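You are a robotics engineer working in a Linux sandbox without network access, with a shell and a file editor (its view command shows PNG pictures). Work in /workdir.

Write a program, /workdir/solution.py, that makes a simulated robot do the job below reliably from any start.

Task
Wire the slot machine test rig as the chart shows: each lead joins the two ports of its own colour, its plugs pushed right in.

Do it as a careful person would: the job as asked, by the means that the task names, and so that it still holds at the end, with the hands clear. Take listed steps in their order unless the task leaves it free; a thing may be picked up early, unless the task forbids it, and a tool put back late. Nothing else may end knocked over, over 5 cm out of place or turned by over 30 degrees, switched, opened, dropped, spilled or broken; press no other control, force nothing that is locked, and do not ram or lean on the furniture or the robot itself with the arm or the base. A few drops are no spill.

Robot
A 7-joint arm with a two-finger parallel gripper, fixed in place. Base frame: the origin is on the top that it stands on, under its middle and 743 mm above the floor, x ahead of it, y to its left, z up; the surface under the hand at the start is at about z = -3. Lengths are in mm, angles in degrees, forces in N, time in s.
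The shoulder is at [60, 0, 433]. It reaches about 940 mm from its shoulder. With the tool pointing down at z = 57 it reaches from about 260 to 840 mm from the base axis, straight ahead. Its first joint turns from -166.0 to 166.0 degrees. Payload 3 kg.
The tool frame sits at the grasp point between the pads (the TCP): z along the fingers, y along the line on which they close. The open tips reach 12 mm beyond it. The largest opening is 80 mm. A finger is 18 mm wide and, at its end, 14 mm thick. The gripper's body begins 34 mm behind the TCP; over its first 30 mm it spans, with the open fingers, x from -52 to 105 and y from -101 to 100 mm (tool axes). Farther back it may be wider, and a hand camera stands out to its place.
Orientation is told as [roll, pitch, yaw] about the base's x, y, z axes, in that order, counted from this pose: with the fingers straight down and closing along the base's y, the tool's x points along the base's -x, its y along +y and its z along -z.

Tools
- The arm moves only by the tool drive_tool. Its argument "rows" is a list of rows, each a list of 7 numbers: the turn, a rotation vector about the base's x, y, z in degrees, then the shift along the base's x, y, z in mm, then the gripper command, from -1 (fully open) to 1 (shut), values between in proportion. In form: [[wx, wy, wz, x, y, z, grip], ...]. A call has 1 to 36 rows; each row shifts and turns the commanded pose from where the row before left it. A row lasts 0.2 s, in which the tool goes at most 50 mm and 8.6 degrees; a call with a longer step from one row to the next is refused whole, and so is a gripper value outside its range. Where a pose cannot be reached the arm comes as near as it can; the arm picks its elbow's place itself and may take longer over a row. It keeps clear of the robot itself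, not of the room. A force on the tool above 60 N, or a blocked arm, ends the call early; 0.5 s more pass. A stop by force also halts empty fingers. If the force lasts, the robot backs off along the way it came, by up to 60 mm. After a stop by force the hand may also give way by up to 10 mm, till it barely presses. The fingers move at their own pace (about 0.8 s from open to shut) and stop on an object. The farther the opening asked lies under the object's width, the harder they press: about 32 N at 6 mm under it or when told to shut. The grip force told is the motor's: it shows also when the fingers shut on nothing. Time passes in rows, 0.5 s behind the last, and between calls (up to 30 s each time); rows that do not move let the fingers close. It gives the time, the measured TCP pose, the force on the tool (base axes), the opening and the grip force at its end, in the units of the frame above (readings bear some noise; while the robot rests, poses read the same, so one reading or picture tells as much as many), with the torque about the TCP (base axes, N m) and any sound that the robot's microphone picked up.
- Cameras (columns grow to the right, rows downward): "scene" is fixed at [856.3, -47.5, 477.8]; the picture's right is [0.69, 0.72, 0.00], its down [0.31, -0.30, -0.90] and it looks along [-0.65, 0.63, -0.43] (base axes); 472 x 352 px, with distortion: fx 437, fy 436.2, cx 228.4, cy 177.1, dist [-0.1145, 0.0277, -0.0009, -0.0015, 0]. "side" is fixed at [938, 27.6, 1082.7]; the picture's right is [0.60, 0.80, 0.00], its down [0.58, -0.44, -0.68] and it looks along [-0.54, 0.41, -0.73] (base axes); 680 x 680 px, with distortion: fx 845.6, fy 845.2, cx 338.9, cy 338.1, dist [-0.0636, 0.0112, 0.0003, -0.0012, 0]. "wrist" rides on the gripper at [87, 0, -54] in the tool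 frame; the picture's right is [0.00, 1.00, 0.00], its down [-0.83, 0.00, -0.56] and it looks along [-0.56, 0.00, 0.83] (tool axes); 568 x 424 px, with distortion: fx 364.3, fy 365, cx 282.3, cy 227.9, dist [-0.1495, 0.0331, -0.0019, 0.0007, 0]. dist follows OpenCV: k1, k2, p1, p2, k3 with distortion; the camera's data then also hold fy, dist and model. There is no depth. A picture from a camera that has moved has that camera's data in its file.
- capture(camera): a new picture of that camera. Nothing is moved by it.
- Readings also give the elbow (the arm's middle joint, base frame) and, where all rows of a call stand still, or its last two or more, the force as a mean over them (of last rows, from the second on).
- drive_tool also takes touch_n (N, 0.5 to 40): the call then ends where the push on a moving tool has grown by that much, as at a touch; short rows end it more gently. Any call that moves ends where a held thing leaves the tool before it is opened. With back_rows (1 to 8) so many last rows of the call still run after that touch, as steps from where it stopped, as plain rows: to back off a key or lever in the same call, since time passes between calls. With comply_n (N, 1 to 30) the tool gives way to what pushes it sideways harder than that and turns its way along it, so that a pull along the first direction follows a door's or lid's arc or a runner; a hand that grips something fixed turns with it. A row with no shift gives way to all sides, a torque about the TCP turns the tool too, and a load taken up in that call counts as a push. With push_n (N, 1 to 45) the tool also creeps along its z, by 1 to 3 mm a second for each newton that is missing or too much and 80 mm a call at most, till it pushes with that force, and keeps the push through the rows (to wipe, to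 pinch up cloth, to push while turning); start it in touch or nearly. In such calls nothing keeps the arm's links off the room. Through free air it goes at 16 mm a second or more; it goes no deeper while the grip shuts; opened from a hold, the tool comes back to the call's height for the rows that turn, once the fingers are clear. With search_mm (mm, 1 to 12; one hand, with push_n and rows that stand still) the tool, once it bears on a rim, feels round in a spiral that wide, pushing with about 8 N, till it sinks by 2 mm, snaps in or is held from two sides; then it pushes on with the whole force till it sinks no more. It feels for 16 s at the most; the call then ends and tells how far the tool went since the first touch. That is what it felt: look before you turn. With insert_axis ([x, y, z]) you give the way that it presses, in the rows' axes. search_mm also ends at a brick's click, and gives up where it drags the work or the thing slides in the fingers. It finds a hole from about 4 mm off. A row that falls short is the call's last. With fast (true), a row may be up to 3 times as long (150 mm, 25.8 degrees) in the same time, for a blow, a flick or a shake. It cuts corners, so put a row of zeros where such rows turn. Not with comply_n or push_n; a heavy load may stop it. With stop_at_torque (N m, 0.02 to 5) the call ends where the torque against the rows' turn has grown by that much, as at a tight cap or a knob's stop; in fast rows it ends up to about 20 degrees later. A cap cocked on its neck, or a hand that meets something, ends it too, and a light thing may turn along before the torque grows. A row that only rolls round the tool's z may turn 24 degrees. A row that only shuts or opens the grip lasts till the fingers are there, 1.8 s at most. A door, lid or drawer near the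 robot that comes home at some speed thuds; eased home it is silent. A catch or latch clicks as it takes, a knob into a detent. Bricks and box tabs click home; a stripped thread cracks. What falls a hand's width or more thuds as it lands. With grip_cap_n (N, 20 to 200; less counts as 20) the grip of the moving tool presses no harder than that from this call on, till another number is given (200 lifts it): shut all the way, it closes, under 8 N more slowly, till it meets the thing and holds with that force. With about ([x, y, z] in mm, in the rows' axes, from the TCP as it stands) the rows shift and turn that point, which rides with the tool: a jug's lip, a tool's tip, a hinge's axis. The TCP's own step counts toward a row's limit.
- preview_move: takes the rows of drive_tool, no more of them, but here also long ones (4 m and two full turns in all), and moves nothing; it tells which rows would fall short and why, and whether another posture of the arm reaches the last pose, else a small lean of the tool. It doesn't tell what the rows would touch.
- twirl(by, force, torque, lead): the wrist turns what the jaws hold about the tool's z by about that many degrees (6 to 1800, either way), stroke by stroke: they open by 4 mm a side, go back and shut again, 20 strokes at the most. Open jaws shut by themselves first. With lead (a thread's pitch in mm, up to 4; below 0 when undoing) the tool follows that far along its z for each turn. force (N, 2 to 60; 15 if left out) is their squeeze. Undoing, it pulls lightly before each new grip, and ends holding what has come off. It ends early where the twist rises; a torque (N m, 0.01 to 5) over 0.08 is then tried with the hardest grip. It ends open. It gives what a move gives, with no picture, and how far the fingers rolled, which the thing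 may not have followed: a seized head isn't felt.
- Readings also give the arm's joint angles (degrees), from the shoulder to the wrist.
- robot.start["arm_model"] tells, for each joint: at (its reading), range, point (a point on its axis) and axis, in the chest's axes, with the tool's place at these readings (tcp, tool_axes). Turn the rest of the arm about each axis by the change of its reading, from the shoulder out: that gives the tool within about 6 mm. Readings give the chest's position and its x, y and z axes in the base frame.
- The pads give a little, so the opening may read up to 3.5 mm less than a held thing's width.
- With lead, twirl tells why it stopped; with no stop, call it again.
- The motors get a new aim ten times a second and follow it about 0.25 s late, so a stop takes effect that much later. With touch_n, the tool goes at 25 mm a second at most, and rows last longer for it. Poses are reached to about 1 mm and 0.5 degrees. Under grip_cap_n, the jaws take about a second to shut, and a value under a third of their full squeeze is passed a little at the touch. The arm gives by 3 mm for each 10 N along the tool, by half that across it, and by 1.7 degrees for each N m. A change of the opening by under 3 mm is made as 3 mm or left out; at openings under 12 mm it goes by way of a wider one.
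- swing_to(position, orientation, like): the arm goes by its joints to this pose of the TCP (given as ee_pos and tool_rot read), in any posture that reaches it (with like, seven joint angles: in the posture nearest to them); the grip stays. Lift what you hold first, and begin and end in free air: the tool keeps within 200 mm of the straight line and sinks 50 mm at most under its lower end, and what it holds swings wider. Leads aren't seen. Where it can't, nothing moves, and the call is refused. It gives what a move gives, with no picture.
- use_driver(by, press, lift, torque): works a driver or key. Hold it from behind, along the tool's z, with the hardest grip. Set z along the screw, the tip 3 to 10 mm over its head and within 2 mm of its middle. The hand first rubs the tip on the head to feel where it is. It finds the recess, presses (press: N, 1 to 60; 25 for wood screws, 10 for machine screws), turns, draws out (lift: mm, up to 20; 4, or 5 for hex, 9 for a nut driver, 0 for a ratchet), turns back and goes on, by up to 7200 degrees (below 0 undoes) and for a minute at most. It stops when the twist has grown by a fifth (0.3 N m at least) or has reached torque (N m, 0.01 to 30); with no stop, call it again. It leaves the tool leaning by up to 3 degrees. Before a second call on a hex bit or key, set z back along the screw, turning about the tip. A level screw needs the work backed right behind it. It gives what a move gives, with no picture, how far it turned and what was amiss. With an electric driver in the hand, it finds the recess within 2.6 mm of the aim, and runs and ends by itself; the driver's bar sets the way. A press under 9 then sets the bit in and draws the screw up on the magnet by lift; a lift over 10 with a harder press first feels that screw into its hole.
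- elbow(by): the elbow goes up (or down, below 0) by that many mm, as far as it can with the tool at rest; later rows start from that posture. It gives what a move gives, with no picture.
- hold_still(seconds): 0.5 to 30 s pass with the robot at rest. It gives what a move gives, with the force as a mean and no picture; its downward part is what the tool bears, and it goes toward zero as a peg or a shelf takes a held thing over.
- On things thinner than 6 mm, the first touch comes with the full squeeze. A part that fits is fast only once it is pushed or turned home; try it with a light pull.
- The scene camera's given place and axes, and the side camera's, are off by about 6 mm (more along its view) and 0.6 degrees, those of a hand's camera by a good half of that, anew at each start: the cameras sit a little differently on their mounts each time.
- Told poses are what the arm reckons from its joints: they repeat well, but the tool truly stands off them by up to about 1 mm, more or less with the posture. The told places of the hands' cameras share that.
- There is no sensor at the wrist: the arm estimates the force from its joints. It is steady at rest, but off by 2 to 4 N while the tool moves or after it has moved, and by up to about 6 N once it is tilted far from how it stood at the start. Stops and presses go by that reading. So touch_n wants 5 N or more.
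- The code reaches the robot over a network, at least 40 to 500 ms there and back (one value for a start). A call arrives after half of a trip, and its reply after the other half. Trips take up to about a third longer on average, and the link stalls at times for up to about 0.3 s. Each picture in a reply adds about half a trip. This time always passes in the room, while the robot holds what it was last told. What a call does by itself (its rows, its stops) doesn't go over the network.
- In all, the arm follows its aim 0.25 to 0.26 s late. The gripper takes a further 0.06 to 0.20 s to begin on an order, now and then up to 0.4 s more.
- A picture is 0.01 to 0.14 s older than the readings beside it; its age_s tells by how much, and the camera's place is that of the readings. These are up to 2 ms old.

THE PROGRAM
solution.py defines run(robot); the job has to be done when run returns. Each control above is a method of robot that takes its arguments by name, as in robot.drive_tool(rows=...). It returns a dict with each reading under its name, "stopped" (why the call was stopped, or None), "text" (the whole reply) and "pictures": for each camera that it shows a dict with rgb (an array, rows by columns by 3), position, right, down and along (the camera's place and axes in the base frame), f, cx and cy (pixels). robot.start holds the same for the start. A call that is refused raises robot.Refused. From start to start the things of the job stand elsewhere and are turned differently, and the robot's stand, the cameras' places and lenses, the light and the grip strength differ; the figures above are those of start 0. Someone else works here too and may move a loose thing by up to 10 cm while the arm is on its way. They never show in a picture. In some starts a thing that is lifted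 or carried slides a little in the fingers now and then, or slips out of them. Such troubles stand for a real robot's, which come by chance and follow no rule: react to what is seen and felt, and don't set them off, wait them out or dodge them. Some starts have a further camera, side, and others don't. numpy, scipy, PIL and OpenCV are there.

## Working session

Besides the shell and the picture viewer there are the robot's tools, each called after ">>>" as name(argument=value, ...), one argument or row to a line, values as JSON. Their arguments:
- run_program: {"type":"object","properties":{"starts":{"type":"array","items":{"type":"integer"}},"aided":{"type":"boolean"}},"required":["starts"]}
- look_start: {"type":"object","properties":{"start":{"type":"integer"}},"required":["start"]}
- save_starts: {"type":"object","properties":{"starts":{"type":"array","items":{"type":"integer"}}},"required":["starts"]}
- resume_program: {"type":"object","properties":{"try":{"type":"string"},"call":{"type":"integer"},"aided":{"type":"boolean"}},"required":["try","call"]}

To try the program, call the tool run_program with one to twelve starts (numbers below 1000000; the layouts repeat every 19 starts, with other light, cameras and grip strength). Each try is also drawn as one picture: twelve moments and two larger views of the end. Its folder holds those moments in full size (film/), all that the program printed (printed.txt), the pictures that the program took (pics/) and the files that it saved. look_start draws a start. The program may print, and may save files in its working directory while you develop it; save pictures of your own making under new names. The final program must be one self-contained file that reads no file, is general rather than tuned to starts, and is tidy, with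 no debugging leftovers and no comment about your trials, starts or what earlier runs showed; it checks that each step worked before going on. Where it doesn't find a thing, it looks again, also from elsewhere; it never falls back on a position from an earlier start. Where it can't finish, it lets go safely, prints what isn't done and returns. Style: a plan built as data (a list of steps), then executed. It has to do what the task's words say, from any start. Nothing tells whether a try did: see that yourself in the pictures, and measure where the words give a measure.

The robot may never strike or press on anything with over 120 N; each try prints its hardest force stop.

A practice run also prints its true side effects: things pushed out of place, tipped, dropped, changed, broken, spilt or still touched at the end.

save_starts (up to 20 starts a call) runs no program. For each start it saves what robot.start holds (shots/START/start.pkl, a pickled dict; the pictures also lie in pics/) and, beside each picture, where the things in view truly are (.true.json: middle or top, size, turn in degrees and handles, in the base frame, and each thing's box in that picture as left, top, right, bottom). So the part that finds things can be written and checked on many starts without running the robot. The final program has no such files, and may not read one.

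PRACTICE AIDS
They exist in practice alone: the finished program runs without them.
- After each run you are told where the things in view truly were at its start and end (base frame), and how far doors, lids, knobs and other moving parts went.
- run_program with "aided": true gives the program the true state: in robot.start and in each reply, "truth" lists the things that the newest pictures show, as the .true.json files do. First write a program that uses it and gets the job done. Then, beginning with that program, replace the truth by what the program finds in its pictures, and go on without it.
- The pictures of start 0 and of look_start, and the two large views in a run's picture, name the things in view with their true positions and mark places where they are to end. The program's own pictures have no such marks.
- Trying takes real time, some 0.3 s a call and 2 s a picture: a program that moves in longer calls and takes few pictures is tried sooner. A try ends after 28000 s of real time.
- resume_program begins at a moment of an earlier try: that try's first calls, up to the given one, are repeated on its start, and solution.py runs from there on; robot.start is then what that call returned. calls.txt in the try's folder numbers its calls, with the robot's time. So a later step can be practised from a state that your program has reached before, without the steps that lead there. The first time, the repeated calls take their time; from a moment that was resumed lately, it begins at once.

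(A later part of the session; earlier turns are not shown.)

```bash
cd /workdir && cat build.sh && wc -l src/*.py && cat src/a_geometry.py src/c_arm.py
```

```text
#!/bin/sh
cd /workdir && cat src/[a-e]_*.py > final.py && if [ "$1" = final ]; then cp final.py solution.py; else cat final.py dev/trace.py > solution.py; fi && python3 -m py_compile solution.py
  115 src/a_geometry.py
  350 src/b_vision.py
  196 src/c_arm.py
  510 src/d_job.py
   43 src/e_plan.py
 1214 total
"""Wires the slot machine test rig: every lead into the two ports of its own colour.

Lengths are in mm, angles in degrees, forces in N. The rig's own frame has its origin on the table under
the middle of the hub's face: u runs along the faces to the right, n into them, h up.
"""
import functools
import itertools
from collections import namedtuple

import cv2
import numpy as np
from scipy.optimize import least_squares
from scipy.spatial.transform import Rotation

# The rig: colours, the ports' nominal places along u, and the sizes of its parts.
COLOURS = {"yellow": (235, 195, 40), "red": (205, 45, 45), "blue": (45, 105, 200), "green": (50, 155, 65)}
PORTS = {
    ("yellow", "hub"): -72, ("red", "hub"): -24, ("blue", "hub"): 24, ("green", "hub"): 72,
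    ("red", "unit"): -345, ("yellow", "unit"): -205, ("green", "unit"): 205, ("blue", "unit"): 345,
}
DEVICES = {"red": (96, 100, 48), "yellow": (86, 100, 56), "hub": (198, 100, 52), "green": (90, 104, 60), "blue": (110, 60, 50)}
HOLES = {"yellow": (13.0, 9.0), "red": (6.0, 6.0), "blue": (13.5, 5.5), "green": (13.0, 9.0)}
FIELD = (32.0, 24.0)
TAB = (28.0, 10.0)
TAB_SETBACK = 9.0
PORT_HEIGHT = 30.0
HUB_HEIGHT = 52.0

# A plug: length, width and height of its body and of its nose.
BODY = np.array([34.0, 19.0, 14.0])
NOSES = {"yellow": (12.0, 12.0, 8.0), "red": (9.0, 5.0, 5.0), "blue": (8.0, 12.5, 4.5), "green": (12.0, 12.0, 8.0)}

# The way of a cable out of its port: toward the lead's other port, and along n.
CABLE_BEND = np.array([(0, -20), (0, -35), (0, -50), (0, -65), (3, -80), (10, -95), (22, -107)])

UP = np.array([0.0, 0.0, 1.0])
SIGNS = np.array(list(itertools.product((-1, 1), repeat=3)))


class Setback(Exception):
    """A step went otherwise than planned."""


# ---------------------------------------------------------------- geometry

def flat(angle):
    return np.array([np.cos(np.radians(angle)), np.sin(np.radians(angle)), 0.0])


def bearing(vector):
    return float(np.degrees(np.arctan2(vector[1], vector[0])))


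def wrap(angle):
    return (angle + 180.0) % 360.0 - 180.0


def turn(axis, angle):
    return Rotation.from_rotvec(np.multiply.outer(angle, axis), degrees=True).as_matrix()


def rotation_between(first, second):
    return Rotation.from_matrix(second @ first.T).as_rotvec(degrees=True)


def hand_axes(heading, lean=0.0, roll=0.0):
    """Tool axes with the camera toward a heading, the hand leant back from it and rolled about it."""
    return turn(UP, heading) @ turn(flat(0), roll) @ turn(flat(90), -lean) @ np.diag([1.0, -1.0, -1.0])


class Pose:
    """A place and three axes (as columns). A plug's x runs to its nose."""

    def __init__(self, pos, axes):
        self.pos, self.axes = np.array(pos, float), np.array(axes, float)

    heading = property(lambda self: bearing(self.axes[:, 0]))
    inverse = property(lambda self: Pose(-self.pos @ self.axes, self.axes.T))

    def __matmul__(self, other):
        return Pose(self.apply(other.pos), self.axes @ other.axes)

    def __add__(self, shift):
        return Pose(self.pos + shift, self.axes)

    def apply(self, points):
        return np.asarray(points, float) @ self.axes.T + self.pos

    def nudged(self, change):
        return self @ Pose(change[:3], Rotation.from_rotvec(change[3:], degrees=True).as_matrix())


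class Box:
    """A box between two corners that are given in a pose's axes."""

    def __init__(self, pose, low, high):
        self.pose, self.middle, self.half = pose, np.add(low, high) / 2, np.abs(np.subtract(high, low)) / 2

    corners = property(lambda self: self.pose.apply(self.middle + SIGNS * self.half))

    def distance(self, points):
        return (np.abs(self.pose.inverse.apply(points) - self.middle) - self.half).max(-1)


def plane(origin, first, second, half_first, half_second, step):
    a = np.arange(-round(half_first / step), round(half_first / step) + 1) * step
    b = np.arange(-round(half_second / step), round(half_second / step) + 1) * step
    return origin + a[None, :, None] * first + b[:, None, None] * second


def skin(low, high, step):
    """Points all over the surface of a box."""
    lines = [np.linspace(a, b, int(abs(b - a) / step) + 2) for a, b in zip(low, high)]
    points = np.stack(np.meshgrid(*lines), -1).reshape(-1, 3)
    return points[((points == low) | (points == high)).any(1)]


# ---------------------------------------------------------------- the arm

CAMERA = np.array([87.0, 0.0, -54.0])
CAMERA_TILT = 34.0
GAPE = 27.0
BEHIND = -31
PALM = np.concatenate([skin(low, high, 12) for low, high in (
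    ((-21, -101, -100), (21, 101, -34)), ((-28, -50, -100), (28, 50, -60)), ((-52, -25, -83), (-27, 25, -47)),
    ((70, -18, -85), (110, 18, -47)), ((20, -18, -90), (70, 18, -62)))])
FINGER = np.concatenate([skin((-9, 0, -10), (9, 14, 12), 4), skin((-10, 0, -34), (10, 25, -12), 8)])


def fingers(width):
    finger = FINGER + [0, width / 2, 0]
    return np.r_[finger, finger * [1, -1, 1]]


def clearance(hand, boxes, width=GAPE):
    points = hand.apply(np.r_[PALM, fingers(width)])
    return min((box.distance(points).min() for box in boxes if box.distance(hand.pos) < 170), default=np.inf)


def viewpoint(target, axes, distance, angle=CAMERA_TILT):
    """The hand's pose that has a point at a distance from the camera and at an angle to the fingers."""
    sight = np.array([-np.sin(np.radians(angle)), 0, np.cos(np.radians(angle))])
    return Pose(target - axes @ (CAMERA + distance * sight), axes)


class Arm:
    """Moves between poses of the tool, and tells which poses can be reached."""

    def __init__(self, robot):
        self.robot = robot
        self.reading = robot.start
        self.model = {key: np.array(value, float) for key, value in robot.start["arm_model"].items()}
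        self.chest = np.array(robot.start["chest position"], float)
        self.shoulder = self.chest + self.model["point"][1]
        self.grip = -1.0
        self.aim = None
        self.snapped = False

    width = property(lambda self: self.reading["gripper_width"])
    force = property(lambda self: np.array(self.reading["wrist_force"], float))

    @property
    def pose(self):
        spin = Rotation.from_euler("xyz", self.reading["tool_rot"], degrees=True).as_matrix()
        return Pose(self.reading["ee_pos"], spin @ hand_axes(180))

    def forward(self, joints):
        spin, shift = np.tile(np.eye(3), (len(joints), 1, 1)), np.tile(self.chest, (len(joints), 1))
        points, axes = [], []
        for point, axis, angle in zip(self.model["point"], self.model["axis"], (joints - self.model["at"]).T):
            points.append(spin @ point + shift)
            axes.append(spin @ axis)
            spin = spin @ turn(axis / np.linalg.norm(axis), angle)
            shift = points[-1] - spin @ point
        return spin @ self.model["tcp"] + shift, spin @ self.model["tool_axes"].T, np.stack(points, 1), np.stack(axes, 1)

    def reachable(self, poses):
        """Which poses the arm takes with its elbow up and room left in every joint."""
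        places, frames = np.array([pose.pos for pose in poses]), np.array([pose.axes for pose in poses])
        out = places - self.shoulder
        joints = np.tile([0.0, 35, 0, 115, 0, 35, 0], (len(poses), 1))
        joints[:, 0] = np.degrees(np.arctan2(out[:, 1], out[:, 0]))
        joints[:, 6] = wrap(joints[:, 0] - np.degrees(np.arctan2(frames[:, 1, 1], frames[:, 0, 1])) + 135) - 45
        for _ in range(25):
            tcp, tool, points, axes = self.forward(joints)
            twist = Rotation.from_matrix(frames @ tool.transpose(0, 2, 1)).as_rotvec()
            error = np.c_[places - tcp, 300 * twist, -20 * np.radians(joints[:, 2])]
            upright = np.broadcast_to(20 * np.eye(7)[:, 2:3], (len(poses), 7, 1))
            slopes = np.concatenate([np.cross(axes, tcp[:, None] - points), 300 * axes, upright], 2)
            change = np.linalg.solve(slopes @ slopes.transpose(0, 2, 1) + 300 * np.eye(7), slopes @ error[..., None])
            joints += np.clip(np.degrees(change[..., 0]), -15, 15)
            joints[:, 3] = np.maximum(joints[:, 3], 36)
        room = np.minimum(joints - self.model["range"][:, 0], self.model["range"][:, 1] - joints)
        return (np.linalg.norm(error[:, :6], axis=1) < 1.0) & (room > [10, 2, 10, 2, 10, 4, 10]).all(1)

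    def rows(self, poses, step, pace):
        """Rows through poses, turning the way that keeps the last joint in the middle of its range."""
        here, wrist, rows = self.pose, self.reading["joint angles"][6], []
        for there in poses:
            wrist += wrap(bearing(there.pos - self.shoulder) - bearing(here.pos - self.shoulder))
            yaw = wrap(bearing(there.axes[:, 1]) - bearing(here.axes[:, 1]))
            if abs(yaw) > 30:
                yaw = min((yaw - 360, yaw, yaw + 360), key=lambda yaw: abs(wrist - yaw - self.model["range"][6].mean()))
            tip = Rotation.from_matrix(turn(UP, -yaw) @ there.axes @ here.axes.T).as_rotvec(degrees=True)
            shift = there.pos - here.pos
            count = int(np.ceil(max(1, np.linalg.norm(shift) / step, (abs(yaw) + np.linalg.norm(tip)) / pace)))
            spins = [Rotation.from_matrix(turn(UP, yaw * k / count) @ turn(tip, k / count)) for k in range(count + 1)]
            rows += [[*(b * a.inv()).as_rotvec(degrees=True).tolist(), *(shift / count).tolist(), self.grip]
                     for a, b in zip(spins, spins[1:])]
            here, wrist = there, wrist - yaw
        return rows

    def allows(self, *poses):
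        """Whether the robot itself finds nothing against a way through these poses."""
        try:
            return "would fall short" not in self.robot.preview_move(rows=self.rows(poses, 200, 60)[:36])
        except self.robot.Refused:
            return False

    def drive(self, rows, **options):
        """Runs rows. Gives why they were stopped, or None."""
        for first in range(0, len(rows), 36):
            self.reading = self.robot.drive_tool(rows=rows[first:first + 36], **options)
            self.snapped |= "snap" in str(self.reading.get("heard", ""))
            if self.reading["stopped"]:
                return self.reading["stopped"]
        return None

    def move(self, *poses, step=40.0, pace=7.0, **options):
        return self.drive(self.rows(poses, step, pace), **options)

    def strain(self, spin, shift):
        """Moves the arm's aim, which lies ahead of the tool while it pushes."""
        aim = self.aim or self.pose
        stopped = self.drive([[*spin.tolist(), *shift.tolist(), self.grip]])
        self.aim = None if stopped else Pose(aim.pos + shift, turn(spin, 1) @ aim.axes)
        return stopped

    def relax(self):
        """Takes the aim back to where the tool is."""
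        if self.aim:
            row = np.r_[rotation_between(self.aim.axes, self.pose.axes), self.pose.pos - self.aim.pos]
            self.drive([[*(0.19 * row).tolist(), self.grip]] * 5)
        self.aim = None

    def stay(self, count=1, **options):
        return self.drive([[0, 0, 0, 0, 0, 0, self.grip]] * count, **options)

    def open(self, width):
        grip = 1 - width / 40.0
        if grip != self.grip:
            self.grip = grip
            self.stay()

    def picture(self, camera="wrist"):
        return self.robot.capture(camera=camera)["pictures"][camera]


# ---------------------------------------------------------------- grasps

class Grasp(namedtuple("Grasp", "lean roll flip along rise yaw")):
    """A way to hold a plug by its sides.

    The hand leans back over the cable, rolls about the plug and, flipped, has its camera at the rear.
    The TCP lies `along` ahead of the body's middle, and the fingers end `rise` higher than they could.
    Where room is short, the hand comes down askew by `yaw`.
    """

    @property
    @functools.cache
    def hold(self):
        """The hand's pose in the plug's axes."""
        lean, roll = np.radians([abs(self.lean), abs(self.roll)])
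        reach = 12 * np.cos(lean) + 9 * np.sin(lean)
        tip = 14 * np.sin(roll) + max(0.0, 1.2 - abs(self.roll) / 12) + self.rise
        half = BODY[1] / 2 + 1.5 * np.sin(roll)
        side = half * np.cos(roll) - reach * np.sin(roll) - BODY[1] / 2
        height = tip + half * np.sin(roll) + reach * np.cos(roll) - BODY[2] / 2
        axes = hand_axes(self.yaw, self.lean, self.roll) @ turn(UP, 180 * self.flip)
        return Pose([self.along, np.sign(self.roll) * side, height], axes)

    @property
    def gape(self):
        return GAPE + 0.45 * abs(self.yaw)

    @property
    def behind(self):
        """Whether the fingers close on the strain relief, behind the body."""
        return self.along == BEHIND

    @property
    def firm(self):
        """Whether it keeps the plug level and bears the push into a port."""
        lean, roll = np.sin(np.radians([abs(self.lean), abs(self.roll)]))
        return not self.yaw and -10 <= self.along <= 4 and 34 * roll + 9 * lean + self.rise < 12.8

    @property
    def cost(self):
        lean = abs(self.lean - 22) / 12 if not self.roll else 1.5 + abs(self.lean) / 6
        return lean + abs(self.roll) / 2.5 + 5 * self.flip + abs(self.along + 4) / 4 + 0.4 * self.rise + abs(self.yaw) / 3


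def all_grasps():
    rolls = [side * roll for roll in (3, 6, 9, 12, 14, 16, 18, 19, 20, 21, 22) for side in (1, -1)]
    square = itertools.product((-12, 0, 6, 14, 22, 30, 38), [0] + rolls, (0, 1), (-4, -9, 2, 9, -14, -19), (0, 4.5), [0])
    askew = itertools.product((0, 14, 30), (0, 6, -6, 12, -12, 16, -16), [0], (-4, -12), (0, 4.5), (12, -12, 24, -24))
    grasps = [grasp for grasp in itertools.starmap(Grasp, [*square, *askew]) if not grasp.rise or abs(grasp.roll) < 8]
    return sorted(grasps, key=lambda grasp: grasp.cost)


GRASPS = all_grasps()
```

```bash
cd /workdir && cat src/d_job.py src/e_plan.py
```

```text
# ---------------------------------------------------------------- the job

HOVER = 65.0
CARRY = 58.0
STANDOFF = 6.0
SLACK = 1.6

# The stages of a push: the force, and how the plug is rocked about its own x, y and z.
ROCKS = [(0, -2.5, 0), (0, 0, 2), (0, 2.5, 0), (0, 0, -2), (3, -1, 0), (-3, -1, 0), (0, -5, 0), (0, 5, 0), (0, 0, 0)]
PUSHES = [(force, (0, 0, 0)) for force in (10, 16, 22, 26, 28, 32, 36, 40, 43, 46, 48)]
PUSHES += [(50, rock) for rock in ROCKS for _ in range(2)]


class Job:
    """What is known about the rig and the leads, and the steps that the plan is made of."""

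    def __init__(self, robot):
        self.robot, self.arm = robot, Arm(robot)
        self.rig = None
        self.measured = set()
        self.loose = {colour: [] for colour in COLOURS}
        self.cleared = set()
        self.filled = set()
        self.home = set()
        self.failed = []

    # ---- getting about

    def fixtures(self, but=None):
        plugs = [Plug(port[0], self.rig.seat(port)) for port in self.filled if port != but]
        return self.rig.boxes() + [box for plug in plugs for box in plug_boxes(plug)]

    def travel(self, *poses):
        """Goes through free air."""
        if self.arm.move(*poses) or np.linalg.norm(self.arm.pose.pos - poses[-1].pos) > 12:
            raise Setback("the hand did not get to where it was sent")

    def rise(self, height):
        """Lifts the hand gently until no part of it is lower than a height over the table."""
        lack = self.rig.table + height - self.arm.pose.apply(np.r_[PALM, fingers(self.arm.width)])[:, 2].min()
        if lack > 3:
            self.arm.move(self.arm.pose + lack * UP, step=5, touch_n=20)

    def view(self):
        return View(self.arm.picture(), self.rig.mount)

    def look(self, poses):
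        """Takes a picture from the first of these poses that is reachable and clear."""
        boxes = self.fixtures()
        for pose, reachable in zip(poses, self.arm.reachable(poses)):
            if reachable and clearance(pose, boxes) > 15 and self.arm.allows(pose):
                self.travel(pose)
                return self.arm.picture()
        raise Setback("there is no place to look from")

    # ---- the rig

    def find_rig(self):
        """Finds the hub roughly in the fixed cameras, and goes to see it; failing that, looks all round."""
        arm = self.arm
        base = arm.shoulder * [1, 1, 0]
        spots = [hit[1] for hit in find_hub(View(self.robot.start["pictures"]["scene"]), base + [200, 0, 0], 700)[:2]]
        spots += [base + 520 * flat(angle) for angle in (0, -45, -90, 45, 90)]
        self.travel(Pose([*arm.pose.pos[:2], 380], arm.pose.axes))
        for spot in spots:
            azimuth = bearing(spot - base)
            radius = np.clip(np.linalg.norm(spot - base) - 110, 320, 600)
            self.travel(Pose(base + radius * flat(azimuth) + 380 * UP, hand_axes(azimuth + 180)))
            score, front, heading = find_hub(View(arm.picture()), spot, 350)[0]
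            if score > 0.4 and self.confirm_rig(front, heading):
                return
        raise Setback("the rig was not found")

    def confirm_rig(self, front, heading):
        self.rig = Rig(front, heading)
        above = Pose(self.rig.point(0, -110, 340), hand_axes(heading, 20))
        if not self.arm.reachable([above])[0]:
            return False
        self.travel(above)
        picture = self.look([viewpoint(self.rig.point(0, 20, 50), hand_axes(heading, lean), 300, 25) for lean in (40, 30, 20)])
        self.rig = Rig(*find_hub(View(picture), self.rig.point(0, 50, 0), 220, 2.0)[0][1:])
        if sum(self.rig.sight(picture, colour, "tab", (16, 12)) for colour in COLOURS) < 3:
            self.travel(above)
            return False
        self.rig.solve()
        return True

    def measure_hub(self, swing, lean, distance, angle):
        """Sights the hub's marks from one more side, which also shows how the camera sits."""
        axes = [hand_axes(self.rig.heading + swing * share, lean) for share in (1, 0.6, 0.3, 0)]
        picture = self.look([viewpoint(self.rig.point(0, 0, 45), a, distance, angle) for a in axes])
        for colour in COLOURS:
            self.rig.sight(picture, colour, "tab", (12, 8))
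            if lean > 30 and self.rig.sight(picture, colour, "hub", (12, 8)):
                self.measured.add((colour, "hub"))
        self.rig.solve()

    def measure_port(self, port):
        """Finds a port's field and hole, looking again from elsewhere if need be."""
        side = np.sign(PORTS[port])
        views = [viewpoint(self.rig.mark(*port), hand_axes(self.rig.heading - side * swing, lean), distance, 12)
                 for swing in (0, 20, 40, 60) for lean in (55, 45) for distance in (200, 250)]
        for skip, reach in ((0, (14, 10)), (3, (25, 14)), (6, (40, 14)), (9, (40, 14))):
            if self.rig.sight(self.look(views[skip:]), *port, reach):
                self.rig.solve()
                self.measured.add(port)
                return
        raise Setback("the port was not found")

    # ---- the leads

    def look_down(self, spot, distance, slant=0.0):
        """A view of a spot from above; where that is out of reach, from farther back along the row."""
        rig = self.rig
        far = -np.sign((spot - self.arm.shoulder) @ rig.along)
        poses = [viewpoint(spot, hand_axes(rig.heading + swing, lean + slant, far * roll), distance, lean)
                 for swing in (0, 25 * far) for roll in (0, 10, 20, 30, 40) for lean in (30, 20, 40)]
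        return View(self.look(poses), rig.mount)

    def overlook(self, spot, distance, slant=0.0):
        """Looks at the table round a spot, and notes the plugs that lie there."""
        overview = Overview(self.look_down(spot, distance, slant), self.rig, self.fixtures()[1:])
        for colour, fresh in overview.plugs.items():
            unseen = [plug for plug in self.loose[colour]
                      if not overview.lookup(overview.seen, plug.pose.apply(SIGNS * [35, 25, 0])).all()
                      and all(np.linalg.norm(plug.pose.pos - other.pose.pos) > 25 for other in fresh)]
            self.loose[colour] = (fresh + unseen)[:self.free_ends(colour)]
        return overview

    def free_ends(self, colour):
        return 2 - sum(port[0] == colour for port in self.filled)

    def scan(self, u):
        self.overlook(self.rig.point(u, -100, 0), 330)

    def choose_plug(self, port):
        """Of a lead's loose plugs, the one that lies toward a port."""
        colour, kind = port
        outward = np.sign(PORTS[colour, "unit"]) * (1 if kind == "unit" else -1)
        return max(self.loose[colour], key=lambda plug: outward * self.rig.local(plug.pose.pos)[0])

    def locate(self, port):
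        """Gives the plug for a port as it lies now, with an overview of its surroundings."""
        colour = port[0]
        middle = (PORTS[colour, "hub"] + PORTS[colour, "unit"]) / 2
        places = [(PORTS[port], -100, 330, 0), (middle, -110, 380, 0), (PORTS[colour, "hub"], -130, 300, 15),
                  (PORTS[colour, "unit"], -130, 300, 15), (middle, -170, 260, -10), (-middle, -110, 380, 0)]
        for u, n, distance, slant in places:
            if len(self.loose[colour]) < self.free_ends(colour):
                self.overlook(self.rig.point(u, n, 0), distance, slant)
            if len(self.loose[colour]) == self.free_ends(colour):
                break
        for _ in range(3):
            if not self.loose[colour]:
                break
            spot = self.choose_plug(port).pose.pos
            overview = self.overlook(spot, 250)
            if self.loose[colour]:
                plug = self.choose_plug(port)
                if any(plug is fresh for fresh in overview.plugs[colour]) and np.linalg.norm(plug.pose.pos - spot) < 70:
                    return plug, overview
        raise Setback("the plug was not found")

    # ---- choosing a grasp

    def reaching(self, grasps, *poses):
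        """The grasps with which the arm reaches a plug in all of these poses."""
        for pose in poses:
            if grasps:
                grasps = list(itertools.compress(grasps, self.arm.reachable([pose @ grasp.hold for grasp in grasps])))
        return grasps

    def grasps_at(self, plug, overview):
        """The grasps that take a plug where it is, each with a mark for the cables in its way, the best first."""
        rig, fixtures = self.rig, self.fixtures()
        neighbours = [box for plugs in self.loose.values() for other in plugs if other is not plug for box in plug_boxes(other)]
        own = Box(plug.pose, (-50, -13, -50), (21, 13, 50)).distance(overview.level(plug.pose.pos[2] + 3)) < 0
        cables = {colour: mask & ~(own & (colour == plug.colour)) for colour, mask in overview.covered.items()}
        lying = np.any(list(cables.values()), 0)
        raised = np.zeros_like(lying)
        for port in self.filled:
            raised |= cables[port[0]] & (np.linalg.norm(overview.grid - rig.seat(port).pos, axis=-1) < 100)
        marks = {}
        for grasp in self.reaching(GRASPS, plug.pose, plug.pose + HOVER * UP):
            hand = plug.pose @ grasp.hold
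            if (clearance(hand, fixtures, grasp.gape) < 3 or clearance(hand, neighbours, grasp.gape) < 1
                    or hand.apply(PALM)[:, 2].min() < rig.table + 8):
                continue
            points = hand.apply(np.r_[PALM, fingers(grasp.gape)])
            tips = points[points[:, 2] < rig.table + 5]
            passing = points[points[:, 2] < rig.table + PORT_HEIGHT] * [1, 1, 0] + (rig.table + PORT_HEIGHT - 4) * UP
            across = plug.pose.apply(skin((grasp.along - 8, -6, 9), (grasp.along + 12, 6, 9), 2))
            marks[grasp] = (3 * overview.lookup(lying, tips).any() + 15 * overview.lookup(raised, passing).any()
                            + 8 * overview.lookup(overview.others(plug.colour), across).any()
                            + 4 * self.failed.count((plug.colour, grasp)))
        return dict(sorted(marks.items(), key=lambda item: item[0].cost + item[1]))

    def grasps_into(self, port):
        """The grasps that can push a plug into a port, the best first."""
        seat, fixtures = self.rig.seat(port), self.fixtures(port)
        grasps = self.reaching([grasp for grasp in GRASPS if grasp.firm], self.approach(port), seat, seat + 30 * UP)
        return [grasp for grasp in grasps if clearance(seat @ grasp.hold, fixtures) > 2]

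    def way(self, start, goal):
        """The poses through which a plug is carried, up to the one over its goal."""
        poses = [Pose([*pose.pos[:2], self.rig.table + CARRY], pose.axes) for pose in (start, goal)]
        nearness = self.rig.local(start.pos)[1] + 55
        if nearness > 0:
            poses.insert(1, poses[0] + -nearness * self.rig.inward)
        return poses

    def first_allowed(self, plug, grasps, goal, *onward):
        for grasp in grasps[:8]:
            poses = [plug.pose + HOVER * UP, plug.pose, *self.way(plug.pose, goal), goal, *onward]
            if self.arm.allows(*[pose @ grasp.hold for pose in poses]):
                return grasp
        return None

    def approach(self, port):
        """The pose of a plug whose nose stands just off a port."""
        return self.rig.seat(port) + -(NOSES[port[0]][0] + STANDOFF) * self.rig.inward

    def clear_spots(self, plug, port, overview):
        """Poses on the table from which a plug is easy to take to its port, the best first."""
        rig = self.rig
        taken = overview.others(plug.colour) | ~overview.seen
        mates = [other.pose.pos for other in self.loose[plug.colour] if other is not plug]
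        anchors = [rig.seat(other).pos for other in self.filled if other[0] == plug.colour]
        leashes = [max(np.linalg.norm(place - anchor) for place in (plug.pose.pos, rig.seat(port).pos)) + 10 for anchor in anchors]
        patch = plane(np.zeros(3), flat(0), flat(90), 36, 34, 3)
        rated = []
        for u, n in itertools.product(rig.local(plug.pose.pos)[0] + np.arange(-150, 151, 15), range(-165, -65, 15)):
            pose = Pose(rig.point(u, n, BODY[2] / 2), turn(UP, rig.heading))
            if any(np.linalg.norm(pose.pos - anchor) > leash for anchor, leash in zip(anchors, leashes)):
                continue
            if all(np.linalg.norm(pose.pos - mate) > 60 for mate in mates):
                cost = 1500 * overview.lookup(taken, pose.apply(patch)).mean()
                cost += 120 * sum(rig.overhang(other, pose.pos) for other in self.cleared - {port})
                rated.append((cost + np.linalg.norm(pose.pos - plug.pose.pos) / 2 + abs(u - PORTS[port]) / 4 + abs(n + 105) / 3, pose))
        return [pose for _, pose in sorted(rated, key=lambda pair: pair[0])]

    def plan_shift(self, plug, port, overview, grasps):
        """A grasp and a clear spot to lay a plug on, from where the best grasp can take it to its port."""
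        fixtures, entering = self.fixtures(), self.grasps_into(port)
        spots = self.clear_spots(plug, port, overview)
        if not entering or not spots:
            return None, None
        outward = [spot + 15 * flat(bearing(spot.pos - self.arm.shoulder)) for spot in spots]
        handy = self.arm.reachable([spot @ entering[0].hold for spot in spots + outward]).reshape(2, -1).all(0)
        for spot in list(itertools.compress(spots, handy))[:12]:
            fitting = [grasp for grasp in self.reaching(list(grasps)[:150], spot) if clearance(spot @ grasp.hold, fixtures) > 6]
            grasp = self.first_allowed(plug, fitting, spot)
            if grasp:
                return grasp, spot
        return None, None

    # ---- handling a plug

    def take(self, hand, grasp):
        """Comes down on a plug from above and closes the fingers on it."""
        arm = self.arm
        spare = (grasp.gape - BODY[1]) / 2 * np.sin(np.radians(abs(grasp.roll))) * UP
        arm.move(hand + 35 * UP, hand + spare, step=4, touch_n=8)
        if arm.pose.pos[2] > (hand + spare).pos[2] + 3:
            raise Setback("something is in the fingers' way")
        if grasp.roll:
            arm.move(hand + spare, step=5, touch_n=10)
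            arm.grip = 1 - (grasp.gape - 4) / 40
            arm.move(hand + 0.4 * spare)
        arm.grip = 1.0
        arm.move(hand)
        arm.stay()
        if not (1 if grasp.behind else 12) < arm.width < grasp.gape - 6:
            raise Setback("the fingers did not close on the plug alone")

    def pick(self, plug, grasp):
        """Takes a loose plug, after a last look from close by. Gives the hand's pose in the plug's axes."""
        arm, hold = self.arm, grasp.hold
        arm.open(grasp.gape)
        self.travel(plug.pose @ hold + HOVER * UP)
        score, pose = fit_plug(self.view(), plug.colour, plug.pose, LYING)
        if score < 0.45 or np.linalg.norm(pose.pos - plug.pose.pos) > 7:
            raise Setback("the plug has moved")
        pose = Pose([*pose.pos[:2], self.rig.table + BODY[2] / 2], turn(UP, pose.heading))
        try:
            self.take(pose @ hold, grasp)
        except Setback:
            self.failed.append((plug.colour, grasp))
            raise
        found = pose.inverse.apply(arm.pose.pos)
        return Pose([found[0], hold.pos[1], found[2]], hold.axes)

    def carry(self, hold, *poses):
        """Takes the held plug through poses, and stops where it catches or slips out."""
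        if self.arm.move(*[pose @ hold for pose in poses], step=5, pace=4, touch_n=14) or self.arm.width < 3:
            raise Setback("the plug caught on something or slipped out")

    def lay(self, hold, spot):
        self.carry(hold, *self.way(self.arm.pose @ hold.inverse, spot), spot + 20 * UP)
        self.arm.move(spot @ hold + UP, step=3, touch_n=7)
        self.let_go()

    def let_go(self):
        if self.arm.grip == 1:
            self.arm.open(max(GAPE, self.arm.width + 7))
        self.rise(HOVER)

    def check_hold(self, port, hold):
        """Sees how the plug really sits in the fingers. Gives the hand's pose in its axes, if that does for the port."""
        expected = self.arm.pose @ hold.inverse
        score, pose = fit_plug(self.view(), port[0], expected, HELD, -8)
        _, y, z = expected.inverse.apply(pose.pos)
        if score < 0.5 or np.hypot(y, z) > 3.5:
            raise Setback("the plug has slid in the fingers")
        askew = np.degrees(np.arctan(hold.axes[2, 1] / hold.axes[1, 1]))
        roll = np.clip(rotation_between(np.eye(3), expected.axes.T @ pose.axes)[0], *sorted((0, askew)))
        hold = expected.nudged(np.array([0, y, z - np.clip(z, -0.8, 0.8), roll, 0, 0])).inverse @ self.arm.pose
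        seated = self.rig.seat(port) @ hold
        if clearance(seated, self.fixtures(), BODY[1]) < 0 or not self.arm.allows(self.approach(port) @ hold, seated):
            raise Setback("the plug sits badly in the fingers")
        return hold

    def lack(self, port, hold):
        """How far the held plug is from being right in."""
        return -self.rig.seat(port).inverse.apply((self.arm.pose @ hold.inverse).pos)[0]

    def push(self, port, hold):
        """Pushes ever harder till the plug snaps in, then eases off. Gives how far it still stands out.

        The arm yields under the push, so the hand is kept straight by its readings and gives way sideways.
        A plug that binds is rocked about the mouth of the port.
        """
        arm, seat, mouth = self.arm, self.rig.seat(port), self.rig.mark(*port)
        inward, start = self.rig.inward, self.arm.pose
        for force, rock in PUSHES:
            spin = 0.8 * rotation_between(arm.pose.axes, (seat.nudged(np.r_[0, 0, 0, rock]) @ hold).axes)
            push = -arm.force @ inward
            shift = np.clip(0.35 * (force - push), -3, 4) * inward + 0.09 * (arm.force + push * inward)
            if arm.strain(spin, shift + np.cross(np.radians(spin), arm.pose.pos - mouth)):
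                break
            push, lack = -arm.force @ inward, self.lack(port, hold)
            astray = np.linalg.norm(np.cross(arm.pose.pos - start.pos, inward)) > 4.5
            on_rim = push > 21 and lack > NOSES[port[0]][0] - 1.3
            if astray or on_rim or lack < -3 or (push > 20 and arm.snapped) or (push > 40 and lack < 0):
                break
        arm.relax()
        return 0.0 if arm.snapped else self.lack(port, hold)

    def insert(self, port, hold):
        """Puts the held plug into its port, feeling for the hole where the nose meets the rim."""
        arm, inward, nose = self.arm, self.rig.inward, NOSES[port[0]][0]
        for search in (0, 3, 5):
            seen = self.check_hold(port, hold)
            self.carry(seen, self.approach(port) + inward)
            arm.move(self.approach(port) @ seen + 3 * inward)
            arm.snapped = False
            arm.move(self.rig.seat(port) @ seen, step=1.5, touch_n=8)
            if search and not arm.snapped:
                arm.move(arm.pose + -2 * inward)
                arm.stay(2, push_n=12, search_mm=search, insert_axis=inward.tolist())
            if abs(self.push(port, seen)) < 1.5:
                return
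            arm.move(arm.pose + -(nose + STANDOFF - self.lack(port, seen)) * inward, step=4)
        raise Setback("the plug did not go in")

    def press_home(self, port, gap):
        """Pushes in a plug that stands out of its port: by its sides, or from behind if that has failed."""
        seat, out = self.rig.seat(port), -gap * self.rig.inward
        grasps = self.grasps_into(port)
        if self.failed.count(port) % 2:
            grasps = self.reaching([grasp._replace(along=BEHIND) for grasp in grasps if not grasp.rise], seat + out) + grasps
        self.failed.append(port)
        for grasp in grasps[:8]:
            hand = seat @ grasp.hold + out
            if self.arm.allows(hand + HOVER * UP, hand):
                self.arm.open(GAPE)
                self.travel(hand + HOVER * UP)
                self.take(hand, grasp)
                self.arm.snapped = False
                self.push(port, grasp.hold + 3 * grasp.behind * flat(0))
                return self.let_go()
        raise Setback("the plug cannot be reached")

    def inspect(self, port):
        """Looks down along a port's face. Gives how far its plug stands out, or None if it has none."""
        seat, inward = self.rig.seat(port), self.rig.inward
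        for distance, slant in ((200, 0), (240, 5), (280, 0)):
            view = self.look_down(seat.pos + 7 * inward, distance, slant)
            fits = [fit_plug(view, port[0], seat + -out * inward, PLUGGED) for out in (0, 5)]
            score, pose = max(fits, key=lambda fit: fit[0])
            x, y, _ = seat.inverse.apply(pose.pos)
            if score > 0.4 and abs(y) < 4 and -4 < -x < NOSES[port[0]][0] - 1:
                return -x
        return None

    def recover(self):
        """Lays down whatever is held, away from the faces, and lifts the hand."""
        arm = self.arm
        if self.rig is None:
            return
        if arm.grip == 1 and arm.width > 3 and all(np.linalg.norm(self.rig.seat(port).pos - arm.pose.pos) > 20 for port in self.filled):
            lowest = arm.pose.apply(fingers(arm.width))[:, 2].min() - self.rig.table
            if lowest > 10:
                back = arm.pose + -max(self.rig.local(arm.pose.pos)[1] + 90, 0) * self.rig.inward + (2 - lowest) * UP
                spots = [back + -shift * self.rig.along for shift in (0, 30, -30, 60, 90)]
                spot = spots[int(arm.reachable(spots).argmax())]
                arm.move(spot + (lowest - 2) * UP, step=5, touch_n=20)
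                arm.move(spot, step=4, touch_n=8)
        self.let_go()

    # ---- wiring

    def plan_direct(self, plug, port, overview, grasps, choosy):
        """A grasp that takes a plug straight to its port. While choosy, only a good one, of a plug that lies free."""
        entering = self.grasps_into(port)
        usable = set(entering)
        if choosy:
            footprint = plug.pose.apply(skin((-29, -11, 0), (24, 11, 0), 2))
            if not entering or overview.lookup(overview.others(plug.colour), footprint).sum() > 4:
                return None
            best = entering[0]
            usable = {grasp for grasp in entering if grasp.cost < best.cost + 3.2 and abs(grasp.roll) <= abs(best.roll)
                      and grasp in grasps and grasps[grasp] < min(grasps.values()) + 5}
        return self.first_allowed(plug, [grasp for grasp in grasps if grasp in usable], self.approach(port), self.rig.seat(port))

    def shift(self, plug, grasp, spot):
        hold = self.pick(plug, grasp)
        self.note(plug, spot)
        self.lay(hold, spot)

    def note(self, plug, *poses):
        """Notes where a plug will lie from now on, if anywhere."""
        rest = [other for other in self.loose[plug.colour] if other is not plug]
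        self.loose[plug.colour] = rest + [Plug(plug.colour, pose) for pose in poses]

    def make_room(self, port):
        """Moves aside the loose plugs that would be hard to get at once a port has its plug."""
        self.cleared.add(port)
        for other in PORTS:
            if other != port and other not in self.filled and self.loose[other[0]]:
                if self.rig.overhang(port, self.choose_plug(other).pose.pos) > 0.6:
                    plug, overview = self.locate(other)
                    grasp, spot = self.plan_shift(plug, other, overview, self.grasps_at(plug, overview))
                    if grasp:
                        self.shift(plug, grasp, spot)

    def bring(self, port):
        """Takes a loose plug to its port and pushes it in, by way of a clear spot where it lies badly."""
        for shifts in range(4):
            plug, overview = self.locate(port)
            grasps = self.grasps_at(plug, overview)
            grasp = self.plan_direct(plug, port, overview, grasps, shifts < 2)
            if grasp is None:
                grasp, spot = self.plan_shift(plug, port, overview, grasps)
                if grasp:
                    self.shift(plug, grasp, spot)
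                    continue
                grasp = self.plan_direct(plug, port, overview, grasps, False)
            if grasp is None:
                break
            hold = self.pick(plug, grasp)
            self.carry(hold, *self.way(plug.pose, self.approach(port)), self.approach(port))
            self.note(plug)
            self.insert(port, hold)
            self.filled.add(port)
            return self.let_go()
        raise Setback("the plug cannot be taken where it lies")

    def connect(self, port):
        """Sees to it that a port has its plug, right in."""
        if port not in self.measured:
            self.measure_port(port)
        self.home.discard(port)
        if port not in self.filled:
            self.bring(port)
        gap = self.inspect(port)
        if gap is not None and gap > SLACK:
            self.press_home(port, gap)
            gap = self.inspect(port)
        if gap is None:
            self.filled.discard(port)
        if gap is None or gap > SLACK:
            raise Setback("the plug is not right in")
        self.home.add(port)

    def withdraw(self):
        self.let_go()
        self.rise(150)

    def port_order(self):
        """The ports in an order that keeps the wired leads out of the way of the plugs that are still loose."""
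        places = {port: self.choose_plug(port).pose.pos for port in PORTS if self.loose[port[0]]}
        remote = [port for port in PORTS if not self.reaching(GRASPS[:1], self.approach(port) + 30 * self.outward(port))]

        @functools.cache
        def trouble(first, later):
            if later not in places:
                return 0.0
            u, n, _ = self.rig.local(places[later])
            left, right = sorted((PORTS[first[0], "hub"], PORTS[first[0], "unit"]))
            fenced = first[0] != later[0] and left - 25 < u < right + 25 and n > -160
            return (10 * self.rig.overhang(first, places[later]) + 3 * (later in remote) + fenced * 200 / (right - left)
                    + (right - left) / 1000)

        return min(itertools.permutations(PORTS), key=lambda order: sum(itertools.starmap(trouble, itertools.combinations(order, 2))))

    def outward(self, port):
        return flat(bearing(self.rig.seat(port).pos - self.arm.shoulder))


# ---------------------------------------------------------------- the plan

Step = namedtuple("Step", "action args tries")

SURVEY = [
    Step("find_rig", (), 2),
    Step("measure_hub", (0, 55, 220, 25), 1),
    Step("measure_hub", (-35, 45, 220, 22), 1),
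    Step("measure_hub", (0, 5, 200, 20), 1),
    Step("measure_hub", (50, 45, 220, 22), 1),
    *[Step("measure_port", ((colour, "unit"),), 1) for colour in ("yellow", "red", "green", "blue")],
    *[Step("scan", (u,), 1) for u in (250, 0, -250)],
]


def wiring_plan(ports):
    """Every port is connected, then all are gone over again: each look mends what it finds amiss."""
    wiring = [step for port in ports for step in (Step("make_room", (port,), 2), Step("connect", (port,), 4))]
    return wiring + [Step("connect", (port,), 3) for port in ports]


def execute(job, plan):
    for step in plan:
        for _ in range(step.tries):
            try:
                getattr(job, step.action)(*step.args)
                break
            except (Setback, job.robot.Refused):
                job.recover()
        if job.rig is None:
            return


def run(robot):
    job = Job(robot)
    execute(job, SURVEY)
    if job.rig is not None:
        execute(job, wiring_plan(job.port_order()))
        job.withdraw()
    undone = [f"{colour} plug at the {kind}" for colour, kind in PORTS if (colour, kind) not in job.home]
    print("Not done: " + ", ".join(undone) if undone else "All eight plugs are in.")
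```

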